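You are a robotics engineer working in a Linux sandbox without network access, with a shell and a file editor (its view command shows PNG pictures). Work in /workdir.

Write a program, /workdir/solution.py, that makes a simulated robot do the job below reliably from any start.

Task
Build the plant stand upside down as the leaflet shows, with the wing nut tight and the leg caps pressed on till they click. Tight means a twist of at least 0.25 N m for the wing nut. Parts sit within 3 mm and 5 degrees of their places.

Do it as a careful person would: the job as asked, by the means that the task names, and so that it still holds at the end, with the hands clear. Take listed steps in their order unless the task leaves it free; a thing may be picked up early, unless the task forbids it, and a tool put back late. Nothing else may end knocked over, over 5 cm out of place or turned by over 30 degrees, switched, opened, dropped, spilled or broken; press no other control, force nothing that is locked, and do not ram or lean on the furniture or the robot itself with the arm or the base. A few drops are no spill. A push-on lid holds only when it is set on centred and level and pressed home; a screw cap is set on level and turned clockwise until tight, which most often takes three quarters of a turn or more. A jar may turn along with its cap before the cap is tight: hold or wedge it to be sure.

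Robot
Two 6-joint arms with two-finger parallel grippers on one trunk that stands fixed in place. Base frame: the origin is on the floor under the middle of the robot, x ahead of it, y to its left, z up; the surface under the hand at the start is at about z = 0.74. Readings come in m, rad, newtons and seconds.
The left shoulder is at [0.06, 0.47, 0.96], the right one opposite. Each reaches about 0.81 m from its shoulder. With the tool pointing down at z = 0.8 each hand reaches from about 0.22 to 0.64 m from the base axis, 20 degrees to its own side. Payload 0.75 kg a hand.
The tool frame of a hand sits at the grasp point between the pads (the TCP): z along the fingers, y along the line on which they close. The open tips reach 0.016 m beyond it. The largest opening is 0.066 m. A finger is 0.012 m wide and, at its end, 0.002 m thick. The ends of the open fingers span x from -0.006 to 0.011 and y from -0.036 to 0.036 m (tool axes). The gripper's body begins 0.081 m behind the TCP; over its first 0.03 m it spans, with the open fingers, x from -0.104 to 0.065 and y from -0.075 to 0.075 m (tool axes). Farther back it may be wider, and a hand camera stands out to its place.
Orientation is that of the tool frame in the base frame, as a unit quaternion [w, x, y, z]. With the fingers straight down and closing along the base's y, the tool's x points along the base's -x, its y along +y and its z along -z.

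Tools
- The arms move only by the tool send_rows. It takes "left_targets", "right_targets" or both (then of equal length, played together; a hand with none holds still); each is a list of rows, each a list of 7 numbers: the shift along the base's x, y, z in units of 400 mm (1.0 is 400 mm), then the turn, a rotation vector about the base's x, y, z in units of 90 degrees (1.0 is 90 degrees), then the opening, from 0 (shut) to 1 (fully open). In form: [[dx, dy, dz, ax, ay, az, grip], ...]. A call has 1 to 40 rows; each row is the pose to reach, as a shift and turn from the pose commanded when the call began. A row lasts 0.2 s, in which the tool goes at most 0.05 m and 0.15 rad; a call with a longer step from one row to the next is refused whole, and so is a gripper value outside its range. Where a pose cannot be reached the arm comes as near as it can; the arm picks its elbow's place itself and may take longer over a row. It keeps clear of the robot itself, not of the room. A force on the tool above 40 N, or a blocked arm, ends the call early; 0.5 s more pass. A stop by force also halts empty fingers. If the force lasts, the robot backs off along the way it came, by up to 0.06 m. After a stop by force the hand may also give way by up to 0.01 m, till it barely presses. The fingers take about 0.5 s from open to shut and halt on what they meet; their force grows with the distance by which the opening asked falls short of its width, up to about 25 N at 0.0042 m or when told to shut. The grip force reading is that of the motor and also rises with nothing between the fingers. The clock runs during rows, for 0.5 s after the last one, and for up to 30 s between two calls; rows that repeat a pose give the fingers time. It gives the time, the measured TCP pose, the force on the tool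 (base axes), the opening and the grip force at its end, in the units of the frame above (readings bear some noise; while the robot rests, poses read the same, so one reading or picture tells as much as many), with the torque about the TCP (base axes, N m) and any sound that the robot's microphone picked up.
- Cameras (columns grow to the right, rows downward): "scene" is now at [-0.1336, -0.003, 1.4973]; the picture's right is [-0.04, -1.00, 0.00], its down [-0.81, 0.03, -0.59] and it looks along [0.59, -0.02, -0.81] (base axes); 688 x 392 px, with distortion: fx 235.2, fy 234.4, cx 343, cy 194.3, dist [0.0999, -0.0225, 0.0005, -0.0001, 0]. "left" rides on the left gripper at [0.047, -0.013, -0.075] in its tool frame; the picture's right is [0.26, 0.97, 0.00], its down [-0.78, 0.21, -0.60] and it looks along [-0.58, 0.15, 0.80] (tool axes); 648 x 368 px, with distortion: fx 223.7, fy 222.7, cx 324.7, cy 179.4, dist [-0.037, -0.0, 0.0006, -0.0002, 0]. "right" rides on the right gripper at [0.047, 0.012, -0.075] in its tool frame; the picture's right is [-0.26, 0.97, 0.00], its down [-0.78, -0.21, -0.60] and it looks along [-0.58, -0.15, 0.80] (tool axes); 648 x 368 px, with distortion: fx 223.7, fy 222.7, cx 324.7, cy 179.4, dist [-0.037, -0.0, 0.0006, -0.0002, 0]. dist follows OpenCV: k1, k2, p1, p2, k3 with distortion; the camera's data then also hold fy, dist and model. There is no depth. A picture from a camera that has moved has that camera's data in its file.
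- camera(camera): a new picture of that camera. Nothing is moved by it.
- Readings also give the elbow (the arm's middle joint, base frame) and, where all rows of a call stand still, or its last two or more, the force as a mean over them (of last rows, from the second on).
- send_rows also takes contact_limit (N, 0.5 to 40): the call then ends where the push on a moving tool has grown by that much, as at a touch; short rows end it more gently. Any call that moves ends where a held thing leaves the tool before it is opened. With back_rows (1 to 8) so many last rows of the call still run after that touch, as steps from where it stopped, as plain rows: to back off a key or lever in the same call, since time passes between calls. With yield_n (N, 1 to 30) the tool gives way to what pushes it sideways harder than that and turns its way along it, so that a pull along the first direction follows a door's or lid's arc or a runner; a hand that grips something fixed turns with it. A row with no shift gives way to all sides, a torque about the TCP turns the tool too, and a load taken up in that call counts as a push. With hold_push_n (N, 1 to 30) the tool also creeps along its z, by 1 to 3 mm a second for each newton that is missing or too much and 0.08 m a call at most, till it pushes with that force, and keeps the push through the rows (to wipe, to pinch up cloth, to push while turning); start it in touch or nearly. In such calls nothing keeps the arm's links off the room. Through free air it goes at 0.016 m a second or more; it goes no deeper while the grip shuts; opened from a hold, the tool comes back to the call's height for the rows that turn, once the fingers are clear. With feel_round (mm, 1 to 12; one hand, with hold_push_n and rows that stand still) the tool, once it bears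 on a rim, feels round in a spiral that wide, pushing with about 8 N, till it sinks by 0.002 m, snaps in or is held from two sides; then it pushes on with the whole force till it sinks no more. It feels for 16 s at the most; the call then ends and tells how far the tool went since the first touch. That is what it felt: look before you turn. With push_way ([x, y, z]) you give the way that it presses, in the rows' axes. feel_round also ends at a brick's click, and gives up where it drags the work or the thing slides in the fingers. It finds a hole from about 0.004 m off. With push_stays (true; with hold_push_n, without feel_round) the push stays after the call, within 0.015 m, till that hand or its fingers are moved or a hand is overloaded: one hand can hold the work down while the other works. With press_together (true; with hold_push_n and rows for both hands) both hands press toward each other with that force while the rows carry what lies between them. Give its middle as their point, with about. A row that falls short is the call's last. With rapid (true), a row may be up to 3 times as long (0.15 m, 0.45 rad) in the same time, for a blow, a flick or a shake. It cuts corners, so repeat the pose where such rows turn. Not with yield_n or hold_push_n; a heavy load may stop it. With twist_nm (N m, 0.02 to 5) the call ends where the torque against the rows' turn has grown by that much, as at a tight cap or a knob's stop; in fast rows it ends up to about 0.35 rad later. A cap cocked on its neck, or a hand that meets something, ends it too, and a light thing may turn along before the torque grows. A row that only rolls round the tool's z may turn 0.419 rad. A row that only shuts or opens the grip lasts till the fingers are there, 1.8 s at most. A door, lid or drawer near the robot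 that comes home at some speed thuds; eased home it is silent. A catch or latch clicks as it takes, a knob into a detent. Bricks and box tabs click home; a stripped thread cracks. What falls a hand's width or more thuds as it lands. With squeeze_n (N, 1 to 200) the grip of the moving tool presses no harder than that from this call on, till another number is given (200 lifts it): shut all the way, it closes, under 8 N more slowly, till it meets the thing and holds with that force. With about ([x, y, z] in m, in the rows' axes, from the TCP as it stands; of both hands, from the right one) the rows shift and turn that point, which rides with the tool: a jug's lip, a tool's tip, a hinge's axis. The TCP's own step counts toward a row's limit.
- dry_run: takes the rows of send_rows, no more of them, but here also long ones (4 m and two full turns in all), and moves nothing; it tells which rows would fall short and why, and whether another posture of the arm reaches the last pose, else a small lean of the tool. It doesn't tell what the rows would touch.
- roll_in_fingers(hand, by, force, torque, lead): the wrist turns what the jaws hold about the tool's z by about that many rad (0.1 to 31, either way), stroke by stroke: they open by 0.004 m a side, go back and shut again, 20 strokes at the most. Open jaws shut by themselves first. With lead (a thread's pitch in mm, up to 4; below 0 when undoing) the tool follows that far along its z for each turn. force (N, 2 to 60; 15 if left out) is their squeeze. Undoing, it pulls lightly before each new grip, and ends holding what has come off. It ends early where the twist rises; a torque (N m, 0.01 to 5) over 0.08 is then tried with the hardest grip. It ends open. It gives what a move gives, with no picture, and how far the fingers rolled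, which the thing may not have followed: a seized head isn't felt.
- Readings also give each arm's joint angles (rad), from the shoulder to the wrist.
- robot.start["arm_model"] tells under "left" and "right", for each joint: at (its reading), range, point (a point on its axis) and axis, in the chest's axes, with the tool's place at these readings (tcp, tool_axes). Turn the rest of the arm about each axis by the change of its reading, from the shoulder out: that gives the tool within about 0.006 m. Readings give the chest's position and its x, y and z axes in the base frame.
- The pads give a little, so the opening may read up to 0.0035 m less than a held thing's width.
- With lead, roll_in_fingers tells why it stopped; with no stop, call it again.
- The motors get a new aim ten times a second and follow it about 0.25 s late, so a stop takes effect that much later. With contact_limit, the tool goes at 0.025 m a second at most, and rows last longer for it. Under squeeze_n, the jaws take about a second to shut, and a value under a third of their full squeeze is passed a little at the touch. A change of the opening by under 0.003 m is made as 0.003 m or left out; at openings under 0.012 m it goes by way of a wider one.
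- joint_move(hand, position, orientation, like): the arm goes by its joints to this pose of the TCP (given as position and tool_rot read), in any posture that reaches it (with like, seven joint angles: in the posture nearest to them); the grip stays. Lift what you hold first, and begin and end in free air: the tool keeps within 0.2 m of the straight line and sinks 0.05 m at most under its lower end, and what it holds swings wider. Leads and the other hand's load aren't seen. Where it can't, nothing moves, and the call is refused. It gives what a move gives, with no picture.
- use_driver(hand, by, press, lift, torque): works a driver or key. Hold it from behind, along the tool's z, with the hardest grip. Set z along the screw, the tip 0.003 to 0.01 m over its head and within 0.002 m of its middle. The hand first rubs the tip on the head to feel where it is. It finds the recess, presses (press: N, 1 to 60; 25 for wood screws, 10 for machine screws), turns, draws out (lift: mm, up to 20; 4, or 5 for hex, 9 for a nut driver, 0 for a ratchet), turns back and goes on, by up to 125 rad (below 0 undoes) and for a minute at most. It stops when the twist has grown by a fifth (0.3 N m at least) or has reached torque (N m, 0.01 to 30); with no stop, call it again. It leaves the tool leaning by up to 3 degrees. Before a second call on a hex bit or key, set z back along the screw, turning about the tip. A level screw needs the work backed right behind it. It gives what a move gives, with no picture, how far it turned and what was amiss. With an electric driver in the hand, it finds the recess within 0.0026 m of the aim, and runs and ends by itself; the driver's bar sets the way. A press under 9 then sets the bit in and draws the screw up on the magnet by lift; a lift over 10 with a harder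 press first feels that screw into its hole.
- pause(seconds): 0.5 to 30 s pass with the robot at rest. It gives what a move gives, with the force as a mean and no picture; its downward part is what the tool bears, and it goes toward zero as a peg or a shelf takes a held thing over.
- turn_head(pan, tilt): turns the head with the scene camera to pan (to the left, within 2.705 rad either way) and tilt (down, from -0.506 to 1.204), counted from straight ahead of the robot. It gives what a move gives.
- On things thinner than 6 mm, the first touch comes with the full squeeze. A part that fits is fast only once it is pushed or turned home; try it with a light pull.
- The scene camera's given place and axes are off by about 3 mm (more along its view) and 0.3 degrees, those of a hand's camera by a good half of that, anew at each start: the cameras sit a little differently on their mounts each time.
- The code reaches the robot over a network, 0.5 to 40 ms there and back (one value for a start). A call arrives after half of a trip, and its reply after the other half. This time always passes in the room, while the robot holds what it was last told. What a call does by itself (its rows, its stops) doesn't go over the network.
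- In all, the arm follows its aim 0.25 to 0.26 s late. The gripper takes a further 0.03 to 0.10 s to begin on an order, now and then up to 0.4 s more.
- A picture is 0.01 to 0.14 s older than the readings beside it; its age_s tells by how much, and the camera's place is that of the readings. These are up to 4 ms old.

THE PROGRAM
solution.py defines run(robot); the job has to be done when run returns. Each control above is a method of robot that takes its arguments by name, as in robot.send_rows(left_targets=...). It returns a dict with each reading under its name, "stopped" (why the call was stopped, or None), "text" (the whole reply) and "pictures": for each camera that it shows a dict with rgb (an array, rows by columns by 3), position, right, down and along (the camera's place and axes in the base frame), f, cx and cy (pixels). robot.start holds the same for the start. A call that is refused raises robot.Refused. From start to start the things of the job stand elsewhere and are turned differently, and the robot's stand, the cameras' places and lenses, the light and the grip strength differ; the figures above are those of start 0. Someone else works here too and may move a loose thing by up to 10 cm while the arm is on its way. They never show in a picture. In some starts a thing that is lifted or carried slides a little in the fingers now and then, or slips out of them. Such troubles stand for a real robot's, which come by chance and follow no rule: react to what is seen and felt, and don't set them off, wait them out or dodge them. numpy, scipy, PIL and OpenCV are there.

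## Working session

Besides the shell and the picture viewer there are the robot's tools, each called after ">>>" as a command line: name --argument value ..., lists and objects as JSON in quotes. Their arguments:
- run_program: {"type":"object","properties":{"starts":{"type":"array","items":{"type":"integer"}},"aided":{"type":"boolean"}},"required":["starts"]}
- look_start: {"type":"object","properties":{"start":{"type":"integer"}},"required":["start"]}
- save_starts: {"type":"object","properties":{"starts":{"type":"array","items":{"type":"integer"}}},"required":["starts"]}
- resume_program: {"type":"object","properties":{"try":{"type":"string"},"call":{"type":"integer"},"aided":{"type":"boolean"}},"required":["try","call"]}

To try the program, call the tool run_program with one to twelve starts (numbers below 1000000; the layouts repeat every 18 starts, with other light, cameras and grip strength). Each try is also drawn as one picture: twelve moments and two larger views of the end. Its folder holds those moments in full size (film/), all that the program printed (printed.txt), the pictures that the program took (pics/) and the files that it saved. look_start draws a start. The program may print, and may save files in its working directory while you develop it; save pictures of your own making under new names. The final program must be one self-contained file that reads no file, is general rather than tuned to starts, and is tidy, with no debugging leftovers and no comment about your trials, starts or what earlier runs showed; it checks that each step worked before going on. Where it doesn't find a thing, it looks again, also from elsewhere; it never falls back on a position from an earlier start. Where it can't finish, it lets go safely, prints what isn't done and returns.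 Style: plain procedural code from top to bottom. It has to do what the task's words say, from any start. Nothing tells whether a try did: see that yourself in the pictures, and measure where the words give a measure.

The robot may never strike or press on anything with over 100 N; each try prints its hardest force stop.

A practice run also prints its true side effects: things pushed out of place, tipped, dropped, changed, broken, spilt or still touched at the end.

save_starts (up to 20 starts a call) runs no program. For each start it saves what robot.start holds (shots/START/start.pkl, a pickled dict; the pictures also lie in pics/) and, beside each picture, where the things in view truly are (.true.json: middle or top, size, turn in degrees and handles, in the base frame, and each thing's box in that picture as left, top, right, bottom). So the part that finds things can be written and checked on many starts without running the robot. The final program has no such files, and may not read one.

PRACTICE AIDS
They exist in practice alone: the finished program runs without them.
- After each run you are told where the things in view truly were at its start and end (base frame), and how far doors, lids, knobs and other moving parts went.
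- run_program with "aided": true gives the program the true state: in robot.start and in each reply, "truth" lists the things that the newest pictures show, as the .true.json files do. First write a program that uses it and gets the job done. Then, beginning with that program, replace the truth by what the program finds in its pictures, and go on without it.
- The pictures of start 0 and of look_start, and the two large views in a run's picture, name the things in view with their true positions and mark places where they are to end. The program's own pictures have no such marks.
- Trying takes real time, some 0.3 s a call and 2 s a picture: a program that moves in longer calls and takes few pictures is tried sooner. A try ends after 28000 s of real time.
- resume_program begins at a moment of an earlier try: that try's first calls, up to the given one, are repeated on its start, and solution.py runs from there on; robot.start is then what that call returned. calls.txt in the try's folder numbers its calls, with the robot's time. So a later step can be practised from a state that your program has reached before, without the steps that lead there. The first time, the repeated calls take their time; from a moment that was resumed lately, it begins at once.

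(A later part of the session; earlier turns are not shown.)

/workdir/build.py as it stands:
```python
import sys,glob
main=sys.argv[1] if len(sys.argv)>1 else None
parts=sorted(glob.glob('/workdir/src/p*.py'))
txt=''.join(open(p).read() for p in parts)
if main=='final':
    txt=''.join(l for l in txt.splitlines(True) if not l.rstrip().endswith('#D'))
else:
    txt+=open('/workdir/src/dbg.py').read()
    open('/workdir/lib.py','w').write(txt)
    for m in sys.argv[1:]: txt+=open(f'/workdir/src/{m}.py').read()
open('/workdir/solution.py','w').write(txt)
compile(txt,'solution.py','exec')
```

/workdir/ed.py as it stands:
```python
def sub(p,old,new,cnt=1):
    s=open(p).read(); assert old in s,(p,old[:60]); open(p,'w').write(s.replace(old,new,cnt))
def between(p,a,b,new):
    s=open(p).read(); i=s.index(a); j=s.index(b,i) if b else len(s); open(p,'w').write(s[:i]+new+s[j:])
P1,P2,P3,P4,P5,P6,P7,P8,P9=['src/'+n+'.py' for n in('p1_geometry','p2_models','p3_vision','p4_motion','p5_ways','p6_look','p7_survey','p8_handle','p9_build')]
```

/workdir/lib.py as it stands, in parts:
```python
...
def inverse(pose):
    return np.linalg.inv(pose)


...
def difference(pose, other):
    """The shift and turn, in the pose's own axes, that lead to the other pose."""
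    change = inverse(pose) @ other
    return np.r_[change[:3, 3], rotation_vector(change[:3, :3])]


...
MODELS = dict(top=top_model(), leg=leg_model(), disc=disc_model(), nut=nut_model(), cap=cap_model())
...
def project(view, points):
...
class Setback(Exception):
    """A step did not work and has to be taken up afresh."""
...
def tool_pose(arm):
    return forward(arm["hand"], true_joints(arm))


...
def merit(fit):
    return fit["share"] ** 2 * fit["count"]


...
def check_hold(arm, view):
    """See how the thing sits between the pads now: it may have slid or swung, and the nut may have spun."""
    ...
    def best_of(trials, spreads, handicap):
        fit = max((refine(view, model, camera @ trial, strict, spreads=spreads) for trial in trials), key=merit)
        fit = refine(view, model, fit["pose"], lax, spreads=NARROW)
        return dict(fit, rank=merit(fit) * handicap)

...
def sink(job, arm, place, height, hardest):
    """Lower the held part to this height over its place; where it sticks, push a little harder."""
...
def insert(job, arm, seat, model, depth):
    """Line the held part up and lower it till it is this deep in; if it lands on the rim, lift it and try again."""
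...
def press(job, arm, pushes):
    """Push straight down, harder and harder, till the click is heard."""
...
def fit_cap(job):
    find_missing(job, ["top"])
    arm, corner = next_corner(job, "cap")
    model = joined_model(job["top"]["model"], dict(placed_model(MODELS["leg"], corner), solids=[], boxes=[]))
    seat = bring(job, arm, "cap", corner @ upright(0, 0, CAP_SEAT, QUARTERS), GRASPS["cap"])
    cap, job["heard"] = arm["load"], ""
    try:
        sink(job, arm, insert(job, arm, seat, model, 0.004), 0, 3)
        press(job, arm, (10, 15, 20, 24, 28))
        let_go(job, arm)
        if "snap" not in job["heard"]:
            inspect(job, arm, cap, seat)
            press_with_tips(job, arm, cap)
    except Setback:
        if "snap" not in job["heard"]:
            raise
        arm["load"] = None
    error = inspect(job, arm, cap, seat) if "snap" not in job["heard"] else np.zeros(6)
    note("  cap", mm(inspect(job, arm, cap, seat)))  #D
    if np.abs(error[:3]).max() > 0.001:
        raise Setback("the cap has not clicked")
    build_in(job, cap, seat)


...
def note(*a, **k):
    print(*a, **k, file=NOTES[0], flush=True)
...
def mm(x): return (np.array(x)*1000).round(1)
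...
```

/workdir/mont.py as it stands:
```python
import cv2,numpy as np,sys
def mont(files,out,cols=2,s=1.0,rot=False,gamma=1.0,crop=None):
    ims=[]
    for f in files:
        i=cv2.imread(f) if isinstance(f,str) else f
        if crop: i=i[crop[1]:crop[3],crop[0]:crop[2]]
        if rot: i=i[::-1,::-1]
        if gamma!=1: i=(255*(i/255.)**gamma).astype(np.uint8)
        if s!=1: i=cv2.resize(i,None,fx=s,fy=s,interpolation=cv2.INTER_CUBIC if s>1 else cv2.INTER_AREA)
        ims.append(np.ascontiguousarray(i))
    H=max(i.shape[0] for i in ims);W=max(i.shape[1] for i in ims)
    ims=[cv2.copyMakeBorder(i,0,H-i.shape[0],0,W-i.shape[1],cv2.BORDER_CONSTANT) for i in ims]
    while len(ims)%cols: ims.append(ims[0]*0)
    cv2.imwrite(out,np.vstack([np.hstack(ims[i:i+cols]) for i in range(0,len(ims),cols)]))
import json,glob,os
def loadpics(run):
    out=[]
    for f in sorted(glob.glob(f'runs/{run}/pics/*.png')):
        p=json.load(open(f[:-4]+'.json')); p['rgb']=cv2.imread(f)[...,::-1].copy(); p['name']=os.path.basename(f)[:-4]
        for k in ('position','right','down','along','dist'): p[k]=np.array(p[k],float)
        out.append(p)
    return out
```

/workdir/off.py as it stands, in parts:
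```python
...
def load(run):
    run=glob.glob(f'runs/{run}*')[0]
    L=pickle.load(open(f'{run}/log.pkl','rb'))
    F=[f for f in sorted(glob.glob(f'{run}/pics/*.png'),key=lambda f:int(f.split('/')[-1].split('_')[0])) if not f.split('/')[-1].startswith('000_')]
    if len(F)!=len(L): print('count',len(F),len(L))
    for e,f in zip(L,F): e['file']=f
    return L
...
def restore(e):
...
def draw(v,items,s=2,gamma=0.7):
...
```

```bash
cd /workdir && sed -n 124,142p runs/035_start241/notes.txt; grep -n "def merit" -A6 src/*.py; grep -H "hold cap" runs/03[0-5]_start*/notes.txt | cut -c6-; cat off.py; cat src/p6_look.py
```

```text
  nut 115 0.86 [-0.1 -0.4  1.4] == fit_cap call 566 t 48
 took right cap [ 0.285 -0.493  0.74 ] lean 0.15 op 0.0221 [ 0.3  0.1 -0.3] call 574
  hold cap 34 0.94 [   5.1   -0.5   -7.1   -0.1 -205.4   -5.7]
 bring right cap cost 0.23 torque 5.5 r 0.57
  hold cap 39 0.98 [-1.2 -0.   4.2 -2.5 12.   0.6]
  aligned 1 [-0.2 -0.2 -0.1 -1.2  1.5  4.8] call 584
  sink 0:12.6 0:9.2 0:9.0
  in [-0.8 -0.5  9.2 -2.4  0.4  2.8]
  sink 0:9.2 3:9.1
  press 10 [444.4 -44.9 890.3] [-0.9 -2.5 11.3] 
  press 15 [444.7 -45.2 889.8] [-2.6 -3.5 14.5] 
  press 20 [445.9 -45.5 887.9] [-0.2 -3.4 18.6] 
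  press 24 [447.5 -46.9 884.6] [ 1.4 -0.1 26.7] 
  press 28 [446.1 -48.2 865.2] [ 5.   3.1 19.5] 
TEXT heard: thud
 inspect cap 29 0.53 [ -0.5  -1.9 -15.2 -14.5 -14.6  -8.1] call 599
SETBACK the cap is not in its place call 599
== fit_cap call 599 t 49
  close look [ 0.692 -0.012  0.75 ]
src/p6_look.py:71:def merit(fit):
src/p6_look.py-72-    return fit["share"] ** 2 * fit["count"]
src/p6_look.py-73-
src/p6_look.py-74-
src/p6_look.py-75-def search_near(job, view, thing, pose, span, turn, slack=1.0):
src/p6_look.py-76-    """The best fit within this distance and turn of a pose."""
src/p6_look.py-77-    yaws = np.linspace(-turn, turn, 1 + 2 * int(np.ceil(turn / (0.04 if thing["kind"] == "top" else 0.1))))
030_start152/notes.txt:  hold cap 46 0.96 [-0.2  0.  -5.   1.4  0.5 -0.8]
030_start152/notes.txt:  hold cap 55 0.96 [-0.   0.1 -3.1  4.  -1.2  7.9]
030_start153/notes.txt:  hold cap 37 0.7 [ 0.2 -0.1  0.2 -2.4  2.2 -6.4]
030_start155/notes.txt:  hold cap 45 0.83 [-0.7  0.5  3.2  0.7  5.5 18.7]
030_start155/notes.txt:  hold cap 47 0.84 [  0.6  -0.5  -3.2  -0.4   3.1 -22.5]
030_start164/notes.txt:  hold cap 57 0.97 [ 0.  -0.  -3.6 -2.  -0.9  1.2]
031_start150/notes.txt:  hold cap 21 0.84 [-0.2  0.4 -4.1  1.4  0.1  2.7]
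031_start161/notes.txt:  hold cap 44 0.92 [ 1.4  0.  -3.8 -0.1 -6.  -4.5]
031_start164/notes.txt:  hold cap 54 0.96 [ 0.1 -0.  -3.6 -0.5 -4.3 -5.3]
031_start164/notes.txt:  hold cap 44 0.85 [-0.9  0.6  3.3  0.8  8.9 20.1]
031_start170/notes.txt:  hold cap 35 0.67 [ 1.7 -0.3 -0.3 -2.1 -1.3  5.6]
031_start172/notes.txt:  hold cap 44 0.81 [-0.1  0.  -3.1 -0.9  2.1 -6.7]
031_start186/notes.txt:  hold cap 23 0.79 [-1.   0.4 -4.2  1.2  0.2  2.9]
032_start187/notes.txt:  hold cap 48 0.84 [ 0.9 -0.2 -3.7  0.  -2.4  0.3]
032_start188/notes.txt:  hold cap 34 0.68 [-0.1  0.1  0.5 -0.7  6.3 12.4]
032_start192/notes.txt:  hold cap 35 0.95 [ -0.4  -0.4  -4.4   1.4   7.2 -21.8]
032_start192/notes.txt:  hold cap 39 0.98 [  0.3   1.1   4.2 -20.8  -5.8  20.1]
032_start192/notes.txt:  hold cap 45 0.9 [-1.   0.3  3.2 -0.1  5.5 15.3]
032_start192/notes.txt:  hold cap 45 0.9 [  1.1  -0.4  -3.7   0.7   8.7 -24.3]
032_start195/notes.txt:  hold cap 27 0.93 [-0.1 -0.6  3.5  0.1  3.4  9.6]
032_start198/notes.txt:  hold cap 35 0.95 [ 0.5 -0.1 -3.1 -1.8 -9.4  3.2]
032_start201/notes.txt:  hold cap 33 0.97 [-0.3  0.1 -3.4  5.2 -3.7  4.4]
032_start201/notes.txt:  hold cap 49 0.91 [-0.1  0.2 -5.4  5.9 -1.2 -2.9]
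032_start201/notes.txt:  hold cap 47 0.9 [  0.8  -0.5  -3.2  -0.3  -8.  -26.3]
032_start201/notes.txt:  hold cap 29 0.67 [-0.3  0.2  1.  -0.6  2.8 13.6]
032_start202/notes.txt:  hold cap 52 0.95 [ 0.   0.1 -3.2  5.7 -1.3  3.3]
034_start204/notes.txt:  hold cap 33 0.82 [ -2.3   0.3  -0.2  -4.1 102.5  -9.6]
034_start204/notes.txt:  hold cap 38 0.88 [  0.9  -0.3  -4.1  -1.8   7.2 -13.2]
034_start204/notes.txt:  hold cap 46 0.82 [ 0.1 -0.1 -3.2 -0.1  8.  -7.5]
034_start216/notes.txt:  hold cap 34 0.72 [  -5.2   -0.2   13.    -1.3 -260.4   -5.4]
034_start216/notes.txt:  hold cap 33 0.72 [ 1.7  0.1 -5.2  0.9  8.9  7.1]
034_start216/notes.txt:  hold cap 36 0.67 [-0.  -0.2 -2.1 -2.2 -0.2  2.7]
034_start216/notes.txt:  hold cap 57 0.97 [ 0.1 -0.3 -4.  -5.1  0.4  0.9]
034_start219/notes.txt:  hold cap 26 0.96 [-0.1  0.8  3.8  1.1 -0.6  1.3]
034_start222/notes.txt:  hold cap 27 1.0 [ 0.   0.1  4.   5.7  0.1 10.1]
035_start228/notes.txt:  hold cap 55 0.96 [-0.   0.  -3.1  0.4 -0.4 -1. ]
035_start230/notes.txt:  hold cap 34 0.72 [-0.3  0.3 -4.6  2.7  2.5  4.5]
035_start231/notes.txt:  hold cap 25 0.86 [ 0.1  0.2 -4.4 -0.2  0.6  1. ]
035_start231/notes.txt:  hold cap 52 0.96 [  0.3  -0.1  -3.5   0.4   1.1 -14.1]
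035_start231/notes.txt:  hold cap 45 0.9 [ 0.   0.3 -3.5 42.7 -3.4 21.7]
035_start241/notes.txt:  hold cap 34 0.94 [   5.1   -0.5   -7.1   -0.1 -205.4   -5.7]
035_start241/notes.txt:  hold cap 39 0.98 [-1.2 -0.   4.2 -2.5 12.   0.6]
035_start258/notes.txt:  hold cap 43 0.9 [-1.   0.4  3.2 -1.  10.3 21. ]
035_start258/notes.txt:  hold cap 46 0.96 [  1.2  -0.5  -3.7   1.9  10.9 -19.3]
from lib import *
from mont import mont, loadpics
import glob, json
def load(run):
    run=glob.glob(f'runs/{run}*')[0]
    L=pickle.load(open(f'{run}/log.pkl','rb'))
    F=[f for f in sorted(glob.glob(f'{run}/pics/*.png'),key=lambda f:int(f.split('/')[-1].split('_')[0])) if not f.split('/')[-1].startswith('000_')]
    if len(F)!=len(L): print('count',len(F),len(L))
    for e,f in zip(L,F): e['file']=f
    return L
def at(L,call): return min(L,key=lambda e:abs(e['call']+1-call))
def restore(e):
    p=dict(e['picture']); p['rgb']=cv2.imread(e['file'])[...,::-1].copy()
    things=[dict(t,model=MODELS[t['kind']]) for t in e['things']]
    job=dict(things=things,fixtures=e['fixtures'],table=e['table'],built=e['built'],left=dict(load=None),right=dict(load=None),top=things[0])
    for kind,seat in e['built']: job['top']['model']=joined_model(job['top']['model'],placed_model(MODELS[kind],seat))
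    if e['arm'] is None:
        v=make_view(p); v['rgb']=p['rgb']; return job,None,v
    arm=dict(e['arm']); job[arm['hand']]=arm
    if arm['load']: arm['load']=min([t for t in things if t['kind']==arm['load']['kind'] and t['pose'] is not None],key=lambda t:np.abs(t['pose']-arm['load']['pose']).sum())
    v=make_view(p,tool_pose(arm)@arm['mount']); v['blind']=finger_mask(v,arm['mount'],arm['opening']); v['rgb']=p['rgb']; arm['lens']=make_view(p)
    return job,arm,v
def draw(v,items,s=2,gamma=0.7):
    im=cv2.resize((255*(v['rgb'][...,::-1]/255.)**gamma).astype(np.uint8),None,fx=s,fy=s,interpolation=cv2.INTER_CUBIC)
    for model,pose,others in items:
        P,uv,n=visible_edges(v,model,pose,others)
        if len(P)==0: continue
        o,st=nearest_edges(v,uv,n,1)
        for p,a,b in zip(uv,o,st):
            cv2.circle(im,(int((p[0]+.5)*s*16-8),int((p[1]+.5)*s*16-8)),14,(0,255,0) if abs(a)<1 and b>0.06 else (0,0,255),-1,cv2.LINE_AA,4)
    return im
def show(e,s=2,gamma=0.7,fit=True):
    """all known things as fitted"""
    job,arm,v=restore(e); back=inverse(v['pose']); items=[]
    for t in job['things']:
        if arm and arm['load'] is t:
            f=refine(v,t['model'],inverse(arm['mount'])@arm['hold'],trust(.003,.003,.003,.05,.05,.03))
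            items.append((t['model'],f['pose'] if fit else inverse(arm['mount'])@arm['hold'],()))
        elif t['pose'] is not None:
            items.append((t['model'],back@(fit_resting(job,v,t,t['pose'])['pose'] if fit else t['pose']),neighbours(job,v,t)))
    im=draw(v,items,s,gamma); cv2.putText(im,str(e['call']+1),(5,20),0,0.7,(0,255,255),2); return im
# ---------------------------------------------------------------- looking at known things

def hand_view(job, arm):
    picture = job["robot"].camera(camera=arm["hand"])["pictures"][arm["hand"]]
    view = make_view(picture, tool_pose(arm) @ arm["mount"])
    view["blind"] = finger_mask(view, arm["mount"], arm["opening"])
    record(job, arm, picture)  #D
    return view


def scene_view(job, clear=True):
    for hand in HANDS if clear else ():
        park(job, job[hand])
    picture = job["robot"].camera(camera="scene")["pictures"]["scene"]
    record(job, None, picture)  #D
    return make_view(picture)


def calibrate_mount(arm, picture):
    """Find where the camera sits on the gripper from the outlines of the fingers."""
    arm["lens"] = make_view(picture)
    fit = refine(arm["lens"], finger_model(arm["opening"]), inverse(CAMERA_MOUNT[arm["hand"]]),
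                 trust(0.0015, 0.0015, 0.002, 0.003, 0.003, 0.003), spreads=(8, 6, 4, 2.5, 1.5, 1))
    note("mount", round(fit["share"], 2))  #D
    if fit["share"] > 0.7:
        arm["mount"] = inverse(fit["pose"])
    return fit["share"] > 0.7


def neighbours(job, view, thing):
    """The other things, in the camera frame, as far as they can hide this one."""
    back, others = inverse(view["pose"]), []
    for other in job["things"]:
        holders = [job[hand] for hand in HANDS if job[hand]["load"] is other]
        pose = tool_pose(holders[0]) @ holders[0]["hold"] if holders else other["pose"]
        if other is not thing and pose is not None:
            others.append((other["model"]["solids"][other["kind"] == "top":], back @ pose))
    return others


def resting_prior(pose, slack):
    """A thing at rest may be shifted and turned, but its height and tilt are nearly known."""
    axes = np.kron(np.eye(2), pose[:3, :3])
    return axes.T @ trust(0.02, 0.02, 0.003 * slack, 0.012 * slack, 0.012 * slack, 0.2) @ axes


def well_lit(view, thing, pose):
    """The view as it is, or smoothed and brightened for a cap that lies in deep shadow."""
    around = apply(inverse(view["pose"]), place_of(pose, thing["model"]["middle"]) + round_edge(0, 0, 0, 0.022, 12)[:, :3])
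    if thing["kind"] != "cap" or np.percentile(sample(view["image"], project(view, around)).mean(1), 60) > 30:
        return view
    if "brightened" not in view:
        image = np.minimum(255, 3 * cv2.GaussianBlur(view["image"], (0, 0), 0.8))
        grain = np.median(colour_step(np.diff(image[::4], axis=1))[image[::4, 1:].mean(2) < 150])
        camera = {key: view[key] for key in ("pose", "focal", "centre", "dist", "blind")}
        view["brightened"] = dict(camera, image=image, grain=grain)
    return view["brightened"]


def fit_resting(job, view, thing, pose, slack=1.0, model=None, spreads=WIDE):
    """Fit a thing that rests near this pose; the result is in the base frame."""
    fit = refine(well_lit(view, thing, pose), model or thing["model"], inverse(view["pose"]) @ pose,
                 resting_prior(pose, slack), neighbours(job, view, thing), spreads)
    return dict(fit, pose=view["pose"] @ fit["pose"])


def convincing(fit):
    return fit["share"] > (0.58 if fit["count"] > 180 else 0.66) and fit["count"] >= 25


def merit(fit):
    return fit["share"] ** 2 * fit["count"]


def search_near(job, view, thing, pose, span, turn, slack=1.0):
    """The best fit within this distance and turn of a pose."""
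    yaws = np.linspace(-turn, turn, 1 + 2 * int(np.ceil(turn / (0.04 if thing["kind"] == "top" else 0.1))))
    trials = sweep(well_lit(view, thing, pose), thing["model"], pose, span, yaws)[:3]
    fits = [fit_resting(job, view, thing, trial, slack, spreads=spreads) for trial in trials for spreads in (WIDE, WIDE[2:])]
    return max(fits, key=merit)


def viewpoints(job, arm, target, distance, lowest):
    """Tool poses within reach from which the camera sees the target past the fingers."""
    yaw, heading, lean = np.meshgrid(ALL_ROUND, (-0.6, 0, 0.6), (0, 0.25, 0.5, 0.75, 1.0))
    outward = np.arctan2(*(target - SHOULDER[arm["hand"]])[1::-1]) + heading.ravel()
    axes = pointing_down(outward, lean.ravel()) @ about(2, yaw.ravel())
    poses = frame(axes, target - axes @ (arm["mount"][:3, 3] + distance * np.array([-0.26, 0, 0.966])))
    poses = poses[reachable(arm, poses, 0.08) & (poses[:, 2, 3] > lowest)]
    return poses[room(obstacles(job), poses, gripper_points(FULL_OPENING)) > 0.03] if len(poses) else poses


def solve_offsets(arm, sightings, top_pose):
    """The joint offsets and the top's place that best explain the sightings, and the worst misfit."""
    def misfits(values):
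        top = nudged(top_pose, np.r_[values[6:8], 0, 0, 0, values[8]])
        errors = []
        for joints, seen, _ in sightings:
            read, true = forward(arm["hand"], joints + values[:6]), top @ inverse(seen) @ inverse(arm["mount"])
            errors += [(true[:3, 3] - read[:3, 3]) / 0.0015, difference(read, true)[3:] / 0.005]
        return np.concatenate(errors + [values / (0.01, 0.02, 0.02, 0.02, 0.03, 0.07, 0.006, 0.006, 0.012)])

    values = np.zeros(9)
    for _ in range(4):
        errors = misfits(values)
        slopes = np.array([misfits(values + step) - errors for step in 1e-5 * np.eye(9)]).T / 1e-5
        values = values - np.linalg.lstsq(slopes, errors, rcond=None)[0]
    return values[:6], nudged(top_pose, np.r_[values[6:8], 0, 0, 0, values[8]]), np.abs(misfits(values)).max()


def calibrate_arm(job, arm):
    """Look at the top from several postures and work out by how much the joints read wrong."""
    top, sightings = job["top"], []
    arm["offsets"], first_pose = np.zeros(6), top["pose"]
    poses = np.concatenate([viewpoints(job, arm, top["pose"][:3, 3], distance, 0.9) for distance in (0.26, 0.32, 0.38)])
    joints = backward(arm["hand"], poses)
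    scaled = joints * (2, 2, 1, 1, 1, 0.5)
    chosen = [(np.abs(joints[:, [3, 5]]).sum(1) - joints[:, 4] + job["chance"].random(len(poses))).argmin()]
    while len(chosen) < 5:
        novelty = np.linalg.norm(scaled[:, None] - scaled[chosen], axis=2).min(1)
        chosen.append((novelty + 0.2 * job["chance"].random(len(poses))).argmax())
    for k in chosen[:1] + sorted(chosen[1:], key=lambda k: joints[k, 5]):
        if not reachable(arm, poses[k]):
            continue
        travel(job, arm, poses[k])
        view = hand_view(job, arm)
        fit = search_near(job, view, top, top["pose"], 0.045, 0.16, slack=6)
        note("  calib", fit["count"], round(fit["share"], 2), end=" ")  #D
        if convincing(fit):
            sightings.append((arm["joints"], inverse(view["pose"]) @ fit["pose"], fit["share"]))
            sightings = [one for one in sightings if one[2] > max(other[2] for other in sightings) - 0.16]
            arm["offsets"], top["pose"], worst = solve_offsets(arm, sightings, first_pose)
            note(round(worst, 1), mm(arm["offsets"]))  #D
    if len(sightings) < 3 or worst > 6:
        arm["offsets"], top["pose"] = np.zeros(6), None
        raise Setback("the top is not where it was")
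    arm["calibrated"] = True
```

```bash
cd /workdir && cat > /tmp/e1.py <<'EOF'
from ed import *
sub(P8, '''        return dict(fit, rank=merit(fit) * handicap)''', '''        return dict(fit, rank=handicap * (fit["count"] if kind == "cap" else merit(fit)))''')
sub(P9, '''        sink(job, arm, insert(job, arm, seat, model, 0.004), 0, 3)
        press(job, arm, (10, 15, 20, 24, 28))
''', '''        place = insert(job, arm, seat, model, 0.004)
        sink(job, arm, place, 0, 3)
        note("  over", mm((tool_pose(arm) @ inverse(arm["grasp"]))[2, 3] - place[2, 3]))  #D
        if (tool_pose(arm) @ inverse(arm["grasp"]))[2, 3] > place[2, 3] + 0.0095:
            raise Setback("the cap stands on the rim of its post")
        press(job, arm, (10, 15, 20, 24, 28))
''')
EOF
cp lib.py /tmp/lib_old.py; PYTHONPATH=. python /tmp/e1.py && python build.py xrun && cat > v/hc.py <<'EOF'
import sys; sys.path.insert(0,'.'); sys.path.insert(0,'/tmp')
from off import *
import lib, lib_old, copy
from multiprocessing import Pool
def one(d):
    out=[]
    try: L=load(d[5:])
    except Exception as ex: return [d+' '+str(ex)]
    for e in L:
        if e['arm'] and e['arm']['load'] and e['arm']['load']['kind']=='cap':
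            R=[]
            for M in (lib_old,lib):
                job,arm,v=restore(e); h=arm['hold'].copy(); M.note=lambda *a,**k:None
                try: g=M.check_hold(arm,v)
                except Exception as ex: g=None
                R.append((g,difference(h,arm['hold'])))
            if R[0][0]!=R[1][0] or np.abs((R[0][1]-R[1][1])*(1,1,1,.03,.03,.02)).max()>0.0007:
                out.append('%s %d old %s %s new %s %s'%(d[5:],e['call']+1,R[0][0],mm(R[0][1]),R[1][0],mm(R[1][1])))
    return out
if __name__=='__main__':
    for o in Pool(8).imap(one,sorted(glob.glob('runs/03[45]_start*'))):
        for l in o: print(l)
EOF
nproc; OMP_NUM_THREADS=1 timeout 550 python v/hc.py 2>&1 | tail -70
```

```text
2
034_start216 141 old True [  -5.2   -0.2   13.    -1.3 -260.4   -5.4] new True [-0.1 -0.2  0.  -1.5 -0.4  2.6]
034_start216 143 old True [ 1.7  0.1 -5.2  0.9  8.9  7.1] new True [  1.7   0.  -13.9   0.3 251.1   3.4]
034_start219 169 old True [ 0.1 -1.9 -2.4  0.5  1.9 -4.1] new True [-0.1 -1.5 -0.  -0.1  0.4 -0.6]
035_start231 602 old True [-0.5  0.4  2.7 -1.1  5.6 33.4] new True [-0.2  0.1  0.9 -0.6  3.9 15. ]
035_start241 576 old True [   5.1   -0.5   -7.1   -0.1 -205.4   -5.7] new False [ 0.  0.  0. -0.  0. -0.]
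035_start258 538 old True [-1.   0.4  3.2 -1.  10.3 21. ] new True [-0.   0.  -0.1 -0.7  0.4  5.1]
```

```bash
cd /workdir && cat > v/hc2.py <<'EOF'
import sys; sys.path.insert(0,'.')
from off import *
import lib
lib.VERBOSE=True; lib.note=print
L=load('035_start241'); h=None; ims=[]
for e in L:
    if e['arm'] and e['arm']['load'] and e['arm']['load']['kind']=='cap' and e['call']>570:
        job,arm,v=restore(e)
        if h is not None: arm['hold']=h
        print(e['call']+1,lib.check_hold(arm,v)); h=arm['hold']
        im=draw(v,[(MODELS['cap'],inverse(arm['mount'])@h,())],4)
        c=project(v,(inverse(arm['mount'])@h)[:3,3])*4
        x,y=int(c[0]),int(c[1]); ims.append(im[max(0,y-200):max(0,y-200)+400,x-220:x+220])
cv2.imwrite('v/a.png',np.hstack(ims[:4]))
EOF
python v/hc2.py
```

```text
  hold cap 26 0.54 [-0.3 -0.5 -3.2 -1.6  1.3 -5.2]
576 False
  hold cap 42 0.89 [-1.8 -0.2  0.2 -0.8 -3.2 -2. ]
579 True
  hold cap 44 0.94 [ 0.  -0.   0.   0.4 -0.4  2.2]
584 True
  hold cap 46 0.96 [ 0.1  0.1 -0.1 -0.1 -2.3  0.5]
588 True
```

View /workdir/v/a.png

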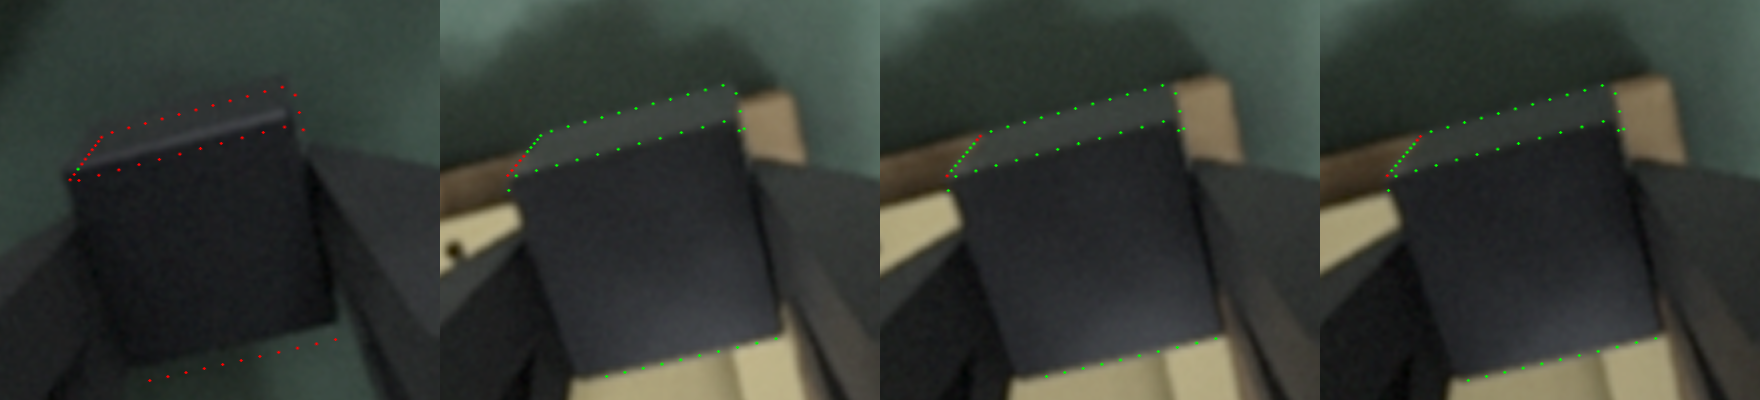

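>>> run_program --starts '[234,235,236,237,238,239,242,243,244,245,246,277]'

```text
start 234: the program ran to its end; ended at 1218 s after 611 calls; force stops 0; side effects: none; picture: runs/036_start234/film.png
truly, at the start (base frame, m): oak top middle [0.486, -0.124, 0.764], turned 17.0 degrees; short gold leg middle [0.348, 0.148, 0.8], turned -111.0 degrees; short gold leg middle [0.325, -0.562, 0.8], turned 140.0 degrees; short gold leg middle [0.499, -0.385, 0.8], turned -90.0 degrees; short gold leg middle [0.495, 0.159, 0.8], turned -159.0 degrees; clamp disc middle [0.326, 0.296, 0.748], turned 9.0 degrees; leg cap middle [0.295, -0.368, 0.75], turned -114.0 degrees; leg cap middle [0.266, -0.261, 0.75], turned -3.0 degrees; leg cap middle [0.315, -0.306, 0.75], turned 44.0 degrees; leg cap middle [0.626, -0.364, 0.75], turned 89.0 degrees; wing nut middle [0.502, 0.375, 0.753], turned -33.0 degrees
truly, at the end (base frame, m): oak top middle [0.341, -0.01, 0.764], turned 3.0 degrees; short gold leg middle [0.395, 0.05, 0.82], turned -177.0 degrees; short gold leg middle [0.401, -0.064, 0.82], turned 93.0 degrees; short gold leg middle [0.287, -0.07, 0.82], turned 3.0 degrees; short gold leg middle [0.281, 0.045, 0.82], turned -87.0 degrees; clamp disc middle [0.34, -0.01, 0.771], turned -34.0 degrees; leg cap middle [0.442, -0.103, 0.876], turned -177.0 degrees; leg cap middle [0.239, 0.083, 0.876], turned 3.0 degrees; leg cap middle [0.433, 0.092, 0.876], turned 3.0 degrees; leg cap middle [0.249, -0.111, 0.876], turned 3.0 degrees; wing nut middle [0.341, -0.01, 0.791], turned 133.0 degrees; stop pin middle [0.32, 0.89, 0.77], turned -90.0 degrees; stop pin middle [0.37, 0.89, 0.77], turned -90.0 degrees; stop pin middle [0.42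, 0.89, 0.77], turned -90.0 degrees; stop pin middle [0.32, 0.94, 0.77], turned -90.0 degrees; pin holder middle [0.37, 0.915, 0.751], turned -90.0 degrees
The stand is built.
1 setbacks

start 235: the program ran to its end; ended at 1473 s after 755 calls; force stops 0; side effects: none; picture: runs/036_start235/film.png
truly, at the start (base frame, m): oak top middle [0.465, -0.134, 0.764], turned 177.0 degrees; short gold leg middle [0.388, 0.083, 0.8], turned -83.0 degrees; short gold leg middle [0.398, -0.399, 0.8], turned -109.0 degrees; short gold leg middle [0.479, -0.608, 0.8], turned -116.0 degrees; short gold leg middle [0.588, 0.099, 0.8], turned -42.0 degrees; clamp disc middle [0.531, 0.287, 0.748], turned 69.0 degrees; leg cap middle [0.38, -0.495, 0.75], turned -80.0 degrees; leg cap middle [0.539, -0.321, 0.75], turned -76.0 degrees; leg cap middle [0.337, -0.554, 0.75], turned -172.0 degrees; leg cap middle [0.549, -0.405, 0.75], turned -96.0 degrees; wing nut middle [0.375, 0.218, 0.753], turned 81.0 degrees; leaflet middle [0.794, -0.037, 0.873], turned -95.0 degrees
truly, at the end (base frame, m): oak top middle [0.373, -0.02, 0.764], turned -176.0 degrees; short gold leg middle [0.427, 0.039, 0.82], turned -176.0 degrees; short gold leg middle [0.433, -0.074, 0.82], turned 94.0 degrees; short gold leg middle [0.32, -0.08, 0.82], turned 4.0 degrees; short gold leg middle [0.313, 0.033, 0.82], turned -86.0 degrees; clamp disc middle [0.374, -0.021, 0.771], turned 19.0 degrees; leg cap middle [0.27, 0.07, 0.876], turned 3.0 degrees; leg cap middle [0.464, 0.082, 0.876], turned -87.0 degrees; leg cap middle [0.476, -0.111, 0.876], turned -177.0 degrees; leg cap middle [0.283, -0.123, 0.876], turned 4.0 degrees; wing nut middle [0.373, -0.02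, 0.791], turned -49.0 degrees; stop pin middle [0.37, 0.84, 0.77], turned -90.0 degrees; stop pin middle [0.42, 0.84, 0.77], turned -90.0 degrees; stop pin middle [0.37, 0.89, 0.77], turned -90.0 degrees; stop pin middle [0.47, 0.84, 0.77], turned -90.0 degrees; pin holder middle [0.42, 0.865, 0.751], turned -90.0 degrees
The stand is built.
1 setbacks

start 236: the program ran to its end; ended at 1359 s after 708 calls; force stops 0; side effects: none; picture: runs/036_start236/film.png
truly, at the start (base frame, m): oak top middle [0.533, -0.041, 0.764], turned -87.0 degrees; short gold leg middle [0.468, 0.184, 0.8], turned -40.0 degrees; short gold leg middle [0.6, -0.415, 0.8], turned -84.0 degrees; short gold leg middle [0.494, -0.232, 0.8], turned -86.0 degrees; short gold leg middle [0.659, 0.263, 0.8], turned 30.0 degrees; clamp disc middle [0.471, 0.399, 0.748], turned -49.0 degrees; leg cap middle [0.531, -0.554, 0.75], turned 26.0 degrees; leg cap middle [0.408, -0.386, 0.75], turned -124.0 degrees; leg cap middle [0.375, -0.237, 0.75], turned -146.0 degrees; leg cap middle [0.594, -0.201, 0.75], turned 165.0 degrees; wing nut middle [0.642, 0.449, 0.753], turned 118.0 degrees
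truly, at the end (base frame, m): oak top middle [0.398, 0.001, 0.764], turned -89.0 degrees; short gold leg middle [0.455, 0.059, 0.82], turned -179.0 degrees; short gold leg middle [0.342, -0.056, 0.82], turned 1.0 degrees; short gold leg middle [0.456, -0.055, 0.82], turned 91.0 degrees; short gold leg middle [0.341, 0.058, 0.82], turned -89.0 degrees; clamp disc middle [0.398, 0.002, 0.771], turned -91.0 degrees; leg cap middle [0.303, -0.096, 0.876], turned 90.0 degrees; leg cap middle [0.497, -0.094, 0.876], turned -179.0 degrees; leg cap middle [0.301, 0.098, 0.876], turned -179.0 degrees; leg cap middle [0.494, 0.1, 0.876], turned 1.0 degrees; wing nut middle [0.398, 0.001, 0.791], turned -21.0 degrees; stop pin middle [0.42, 0.94, 0.77], turned -90.0 degrees
The stand is built.
1 setbacks

start 237: the program ran to its end; ended at 1391 s after 688 calls; force stops 0; side effects: none; picture: runs/036_start237/film.png
truly, at the start (base frame, m): oak top middle [0.479, -0.057, 0.764], turned -9.0 degrees; short gold leg middle [0.395, 0.19, 0.8], turned -162.0 degrees; short gold leg middle [0.411, -0.323, 0.8], turned 91.0 degrees; short gold leg middle [0.612, -0.35, 0.8], turned 96.0 degrees; short gold leg middle [0.544, 0.24, 0.8], turned -74.0 degrees; clamp disc middle [0.365, 0.326, 0.748], turned -5.0 degrees; leg cap middle [0.552, -0.472, 0.75], turned -105.0 degrees; leg cap middle [0.568, -0.241, 0.75], turned -141.0 degrees; leg cap middle [0.39, -0.445, 0.75], turned 80.0 degrees; leg cap middle [0.439, -0.404, 0.75], turned -156.0 degrees; wing nut middle [0.717, 0.328, 0.753], turned -14.0 degrees
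truly, at the end (base frame, m): oak top middle [0.384, 0.033, 0.764], turned -8.0 degrees; short gold leg middle [0.448, 0.082, 0.82], turned 172.0 degrees; short gold leg middle [0.433, -0.031, 0.82], turned 83.0 degrees; short gold leg middle [0.32, -0.015, 0.82], turned -8.0 degrees; short gold leg middle [0.336, 0.096, 0.82], turned -98.0 degrees; clamp disc middle [0.384, 0.034, 0.771], turned -36.0 degrees; leg cap middle [0.275, -0.049, 0.876], turned -8.0 degrees; leg cap middle [0.493, 0.116, 0.876], turned -8.0 degrees; leg cap middle [0.468, -0.075, 0.876], turned 173.0 degrees; leg cap middle [0.301, 0.141, 0.876], turned 173.0 degrees; wing nut middle [0.384, 0.033, 0.791], turned 93.0 degrees; stop pin middle [0.37, 0.89, 0.77], turned -90.0 degrees; stop pin middle [0.42, 0.89, 0.77], turned -90.0 degrees; stop pin middle [0.47, 0.89, 0.77], turned -90.0 degrees; stop pin middle [0.37, 0.94, 0.77], turned -90.0 degrees; pin holder middle [0.42, 0.915, 0.751], turned -90.0 degrees
The stand is built.
2 setbacks

start 238: the program ran to its end; ended at 1397 s after 674 calls; force stops 0; side effects: none; picture: runs/036_start238/film.png
truly, at the start (base frame, m): oak top middle [0.472, -0.12, 0.764], turned -176.0 degrees; short gold leg middle [0.452, 0.123, 0.8], turned 69.0 degrees; short gold leg middle [0.379, -0.534, 0.8], turned -146.0 degrees; short gold leg middle [0.459, -0.352, 0.8], turned 9.0 degrees; short gold leg middle [0.605, 0.109, 0.8], turned -51.0 degrees; clamp disc middle [0.446, 0.305, 0.748], turned 112.0 degrees; leg cap middle [0.561, -0.355, 0.75], turned -160.0 degrees; leg cap middle [0.314, -0.207, 0.75], turned -95.0 degrees; leg cap middle [0.546, -0.469, 0.75], turned -144.0 degrees; leg cap middle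 [0.315, -0.061, 0.75], turned -174.0 degrees; wing nut middle [0.601, 0.281, 0.753], turned -119.0 degrees
truly, at the end (base frame, m): oak top middle [0.369, -0.016, 0.764], turned -176.0 degrees; short gold leg middle [0.421, 0.046, 0.82], turned -176.0 degrees; short gold leg middle [0.317, -0.076, 0.82], turned 4.0 degrees; short gold leg middle [0.43, -0.069, 0.82], turned 94.0 degrees; short gold leg middle [0.308, 0.037, 0.82], turned -86.0 degrees; clamp disc middle [0.369, -0.017, 0.771], turned 72.0 degrees; leg cap middle [0.28, -0.119, 0.876], turned -86.0 degrees; leg cap middle [0.458, 0.089, 0.876], turned -86.0 degrees; leg cap middle [0.472, -0.106, 0.876], turned -176.0 degrees; leg cap middle [0.265, 0.074, 0.876], turned -176.0 degrees; wing nut middle [0.369, -0.016, 0.791], turned 39.0 degrees; stop pin middle [0.37, 0.89, 0.77], turned -90.0 degrees; stop pin middle [0.42, 0.89, 0.77], turned -90.0 degrees; stop pin middle [0.47, 0.89, 0.77], turned -90.0 degrees; stop pin middle [0.37, 0.94, 0.77], turned -90.0 degrees; pin holder middle [0.42, 0.915, 0.751], turned -90.0 degrees
The stand is built.
1 setbacks

start 239: the program ran to its end; ended at 1388 s after 709 calls; force stops 0; side effects: none; picture: runs/036_start239/film.png
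truly, at the start (base frame, m): oak top middle [0.41, 0.075, 0.764], turned -90.0 degrees; short gold leg middle [0.34, 0.26, 0.8], turned -87.0 degrees; short gold leg middle [0.335, -0.165, 0.8], turned -16.0 degrees; short gold leg middle [0.491, -0.155, 0.8], turned 92.0 degrees; short gold leg middle [0.515, 0.294, 0.8], turned 113.0 degrees; clamp disc middle [0.365, 0.561, 0.748], turned -106.0 degrees; leg cap middle [0.558, -0.327, 0.75], turned 116.0 degrees; leg cap middle [0.37, -0.303, 0.75], turned 82.0 degrees; leg cap middle [0.33, -0.259, 0.75], turned -170.0 degrees; leg cap middle [0.315, -0.394, 0.75], turned 27.0 degrees; wing nut middle [0.247, 0.464, 0.753], turned -98.0 degrees; leaflet middle [0.703, 0.037, 0.873], turned -91.0 degrees
truly, at the end (base frame, m): oak top middle [0.344, 0.002, 0.764], turned -90.0 degrees; short gold leg middle [0.402, 0.059, 0.82], turned 180.0 degrees; short gold leg middle [0.4, -0.056, 0.82], turned 90.0 degrees; short gold leg middle [0.287, -0.055, 0.82], turned -1.0 degrees; short gold leg middle [0.287, 0.059, 0.82], turned -90.0 degrees; clamp disc middle [0.344, 0.001, 0.771], turned 160.0 degrees; leg cap middle [0.246, -0.095, 0.876], turned 180.0 degrees; leg cap middle [0.248, 0.099, 0.876], turned 90.0 degrees; leg cap middle [0.442, 0.099, 0.876], turned -91.0 degrees; leg cap middle [0.44, -0.097, 0.876], turned -1.0 degrees; wing nut middle [0.344, 0.002, 0.791], turned -27.0 degrees
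The stand is built.
2 setbacks

start 242: the program ran to its end; ended at 1287 s after 653 calls; force stops 0; side effects: none; picture: runs/036_start242/film.png
truly, at the start (base frame, m): oak top middle [0.4, 0.032, 0.764], turned -86.0 degrees; short gold leg middle [0.37, 0.254, 0.8], turned 33.0 degrees; short gold leg middle [0.414, -0.216, 0.8], turned -101.0 degrees; short gold leg middle [0.572, -0.235, 0.8], turned 123.0 degrees; short gold leg middle [0.528, 0.258, 0.8], turned -126.0 degrees; clamp disc middle [0.377, 0.47, 0.748], turned -121.0 degrees; leg cap middle [0.301, -0.179, 0.75], turned 169.0 degrees; leg cap middle [0.328, -0.321, 0.75], turned -158.0 degrees; leg cap middle [0.423, -0.348, 0.75], turned 67.0 degrees; leg cap middle [0.302, -0.46, 0.75], turned -63.0 degrees; wing nut middle [0.509, 0.378, 0.753], turned -30.0 degrees
truly, at the end (base frame, m): oak top middle [0.356, -0.01, 0.764], turned -85.0 degrees; short gold leg middle [0.408, 0.052, 0.82], turned -175.0 degrees; short gold leg middle [0.419, -0.062, 0.82], turned 95.0 degrees; short gold leg middle [0.305, -0.072, 0.82], turned 5.0 degrees; short gold leg middle [0.295, 0.041, 0.82], turned -85.0 degrees; clamp disc middle [0.356, -0.009, 0.771], turned 177.0 degrees; leg cap middle [0.444, 0.096, 0.876], turned -175.0 degrees; leg cap middle [0.252, 0.078, 0.876], turned -175.0 degrees; leg cap middle [0.268, -0.116, 0.876], turned -175.0 degrees; leg cap middle [0.462, -0.098, 0.876], turned -85.0 degrees; wing nut middle [0.356, -0.01, 0.791], turned 156.0 degrees
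The stand is built.
1 setbacks

start 243: the program ran to its end; ended at 1229 s after 637 calls; force stops 0; side effects: none; picture: runs/036_start243/film.png
truly, at the start (base frame, m): oak top middle [0.451, -0.098, 0.764], turned -94.0 degrees; short gold leg middle [0.328, 0.13, 0.8], turned -148.0 degrees; short gold leg middle [0.313, -0.325, 0.8], turned -144.0 degrees; short gold leg middle [0.518, -0.378, 0.8], turned 164.0 degrees; short gold leg middle [0.511, 0.128, 0.8], turned 11.0 degrees; clamp disc middle [0.337, 0.39, 0.748], turned -99.0 degrees; leg cap middle [0.398, -0.435, 0.75], turned 133.0 degrees; leg cap middle [0.46, -0.506, 0.75], turned 82.0 degrees; leg cap middle [0.417, -0.372, 0.75], turned -78.0 degrees; leg cap middle [0.28, -0.485, 0.75], turned -58.0 degrees; wing nut middle [0.516, 0.228, 0.753], turned 117.0 degrees; leaflet middle [0.721, -0.117, 0.873], turned -93.0 degrees
truly, at the end (base frame, m): oak top middle [0.359, 0.008, 0.764], turned -94.0 degrees; short gold leg middle [0.42, 0.06, 0.82], turned 176.0 degrees; short gold leg middle [0.412, -0.053, 0.82], turned 86.0 degrees; short gold leg middle [0.298, -0.045, 0.82], turned -4.0 degrees; short gold leg middle [0.305, 0.068, 0.82], turned -94.0 degrees; clamp disc middle [0.359, 0.007, 0.771], turned -146.0 degrees; leg cap middle [0.463, 0.097, 0.876], turned -94.0 degrees; leg cap middle [0.255, -0.082, 0.876], turned 177.0 degrees; leg cap middle [0.268, 0.111, 0.876], turned -94.0 degrees; leg cap middle [0.449, -0.095, 0.876], turned -4.0 degrees; wing nut middle [0.359, 0.008, 0.791], turned -49.0 degrees; stop pin middle [0.27, 0.89, 0.77], turned -90.0 degrees; stop pin middle [0.32, 0.89, 0.77], turned -90.0 degrees; stop pin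 middle [0.37, 0.89, 0.77], turned -90.0 degrees; pin holder middle [0.32, 0.915, 0.751], turned -90.0 degrees; stop pin middle [0.27, 0.94, 0.77], turned -90.0 degrees
The stand is built.
1 setbacks

start 244: the program ran to its end; ended at 1299 s after 647 calls; force stops 1, the hardest at 40 N; side effects: none; picture: runs/036_start244/film.png
truly, at the start (base frame, m): oak top middle [0.474, -0.06, 0.764], turned 77.0 degrees; short gold leg middle [0.39, 0.202, 0.8], turned -91.0 degrees; short gold leg middle [0.429, -0.307, 0.8], turned 20.0 degrees; short gold leg middle [0.689, -0.444, 0.8], turned -111.0 degrees; short gold leg middle [0.688, 0.243, 0.8], turned -127.0 degrees; clamp disc middle [0.518, 0.368, 0.748], turned -136.0 degrees; leg cap middle [0.559, -0.284, 0.75], turned 70.0 degrees; leg cap middle [0.503, -0.483, 0.75], turned 176.0 degrees; leg cap middle [0.619, -0.249, 0.75], turned 94.0 degrees; leg cap middle [0.369, -0.44, 0.75], turned -63.0 degrees; wing nut middle [0.545, 0.256, 0.753], turned -111.0 degrees
truly, at the end (base frame, m): oak top middle [0.369, -0.002, 0.764], turned 79.0 degrees; short gold leg middle [0.436, 0.044, 0.82], turned 170.0 degrees; short gold leg middle [0.415, -0.069, 0.82], turned 79.0 degrees; short gold leg middle [0.302, -0.048, 0.82], turned -11.0 degrees; short gold leg middle [0.324, 0.064, 0.82], turned -101.0 degrees; clamp disc middle [0.37, -0.002, 0.771], turned 168.0 degrees; leg cap middle [0.292, 0.111, 0.876], turned 79.0 degrees; leg cap middle [0.256, -0.08, 0.876], turned -101.0 degrees; leg cap middle [0.482, 0.076, 0.876], turned -101.0 degrees; leg cap middle [0.447, -0.116, 0.876], turned -11.0 degrees; wing nut middle [0.369, -0.002, 0.791], turned 158.0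 degrees; stop pin middle [0.37, 0.89, 0.77], turned -90.0 degrees; stop pin middle [0.42, 0.89, 0.77], turned -90.0 degrees; stop pin middle [0.47, 0.89, 0.77], turned -90.0 degrees; stop pin middle [0.37, 0.94, 0.77], turned -90.0 degrees; pin holder middle [0.42, 0.915, 0.751], turned -90.0 degrees
The stand is built.
1 setbacks

start 245: the program ran to its end; ended at 1279 s after 637 calls; force stops 0; side effects: none; picture: runs/036_start245/film.png
truly, at the start (base frame, m): oak top middle [0.479, -0.01, 0.764], turned -90.0 degrees; short gold leg middle [0.362, 0.199, 0.8], turned 156.0 degrees; short gold leg middle [0.394, -0.225, 0.8], turned -24.0 degrees; short gold leg middle [0.36, -0.536, 0.8], turned 121.0 degrees; short gold leg middle [0.508, 0.251, 0.8], turned -171.0 degrees; clamp disc middle [0.42, 0.443, 0.748], turned -140.0 degrees; leg cap middle [0.612, -0.435, 0.75], turned 177.0 degrees; leg cap middle [0.644, -0.245, 0.75], turned 8.0 degrees; leg cap middle [0.399, -0.431, 0.75], turned -63.0 degrees; leg cap middle [0.296, -0.398, 0.75], turned 114.0 degrees; wing nut middle [0.626, 0.337, 0.753], turned -31.0 degrees
truly, at the end (base frame, m): oak top middle [0.35, 0.001, 0.764], turned -90.0 degrees; short gold leg middle [0.408, 0.058, 0.82], turned -180.0 degrees; short gold leg middle [0.294, -0.056, 0.82], turned 0.0 degrees; short gold leg middle [0.407, -0.056, 0.82], turned 90.0 degrees; short gold leg middle [0.293, 0.058, 0.82], turned -90.0 degrees; clamp disc middle [0.35, 0.001, 0.771], turned 153.0 degrees; leg cap middle [0.253, -0.096, 0.876], turned -90.0 degrees; leg cap middle [0.253, 0.098, 0.876], turned 0.0 degrees; leg cap middle [0.447, -0.096, 0.876], turned -90.0 degrees; leg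 cap middle [0.448, 0.098, 0.876], turned -91.0 degrees; wing nut middle [0.35, 0.001, 0.791], turned -84.0 degrees; stop pin middle [0.32, 0.94, 0.77], turned -90.0 degrees; stop pin middle [0.37, 0.94, 0.77], turned -90.0 degrees; stop pin middle [0.42, 0.94, 0.77], turned -90.0 degrees
The stand is built.
2 setbacks

start 246: the program ran to its end; ended at 1427 s after 712 calls; force stops 0; side effects: none; picture: runs/036_start246/film.png
truly, at the start (base frame, m): oak top middle [0.537, 0.084, 0.764], turned -100.0 degrees; short gold leg middle [0.388, 0.396, 0.8], turned -109.0 degrees; short gold leg middle [0.408, -0.193, 0.8], turned 125.0 degrees; short gold leg middle [0.677, -0.224, 0.8], turned 171.0 degrees; short gold leg middle [0.618, 0.3, 0.8], turned -76.0 degrees; clamp disc middle [0.464, 0.568, 0.748], turned -85.0 degrees; leg cap middle [0.476, -0.374, 0.75], turned 114.0 degrees; leg cap middle [0.453, -0.423, 0.75], turned 95.0 degrees; leg cap middle [0.511, -0.247, 0.75], turned -79.0 degrees; leg cap middle [0.511, -0.291, 0.75], turned -74.0 degrees; wing nut middle [0.618, 0.428, 0.753], turned 71.0 degrees
truly, at the end (base frame, m): oak top middle [0.392, 0.033, 0.764], turned -100.0 degrees; short gold leg middle [0.458, 0.079, 0.82], turned 170.0 degrees; short gold leg middle [0.439, -0.032, 0.82], turned 80.0 degrees; short gold leg middle [0.327, -0.013, 0.82], turned -10.0 degrees; short gold leg middle [0.347, 0.099, 0.82], turned -100.0 degrees; clamp disc middle [0.393, 0.033, 0.771], turned -160.0 degrees; leg cap middle [0.28, -0.045, 0.876], turned 170.0 degrees; leg cap middle [0.471, -0.079, 0.876], turned 170.0 degrees; leg cap middle [0.504, 0.112, 0.876], turned 80.0 degrees; leg cap middle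 [0.315, 0.146, 0.876], turned -10.0 degrees; wing nut middle [0.392, 0.033, 0.791], turned 143.0 degrees
The stand is built.
3 setbacks

start 277: the program ran to its end; ended at 1334 s after 697 calls; force stops 0; side effects: none; picture: runs/036_start277/film.png
truly, at the start (base frame, m): oak top middle [0.449, 0.046, 0.764], turned -35.0 degrees; short gold leg middle [0.322, 0.329, 0.8], turned -180.0 degrees; short gold leg middle [0.437, -0.227, 0.8], turned 112.0 degrees; short gold leg middle [0.595, -0.377, 0.8], turned -133.0 degrees; short gold leg middle [0.589, 0.457, 0.8], turned 48.0 degrees; clamp disc middle [0.368, 0.46, 0.748], turned 174.0 degrees; leg cap middle [0.532, -0.163, 0.75], turned 40.0 degrees; leg cap middle [0.632, -0.171, 0.75], turned 24.0 degrees; leg cap middle [0.289, -0.492, 0.75], turned -129.0 degrees; wing nut middle [0.489, 0.246, 0.753], turned -7.0 degrees
truly, at the end (base frame, m): oak top middle [0.386, 0.072, 0.764], turned -22.0 degrees; short gold leg middle [0.461, 0.104, 0.82], turned 158.0 degrees; short gold leg middle [0.418, -0.001, 0.82], turned 68.0 degrees; short gold leg middle [0.312, 0.04, 0.82], turned -22.0 degrees; short gold leg middle [0.354, 0.147, 0.82], turned -112.0 degrees; clamp disc middle [0.386, 0.073, 0.771], turned 130.0 degrees; leg cap middle [0.332, 0.199, 0.876], turned 68.0 degrees; leg cap middle [0.513, 0.127, 0.876], turned 68.0 degrees; leg cap middle [0.44, -0.053, 0.876], turned -22.0 degrees; leg cap middle [0.26, 0.018, 0.876], turned 68.0 degrees; wing nut middle [0.386, 0.072, 0.791], turned 141.0 degrees
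The stand is built.
0 setbacks
```

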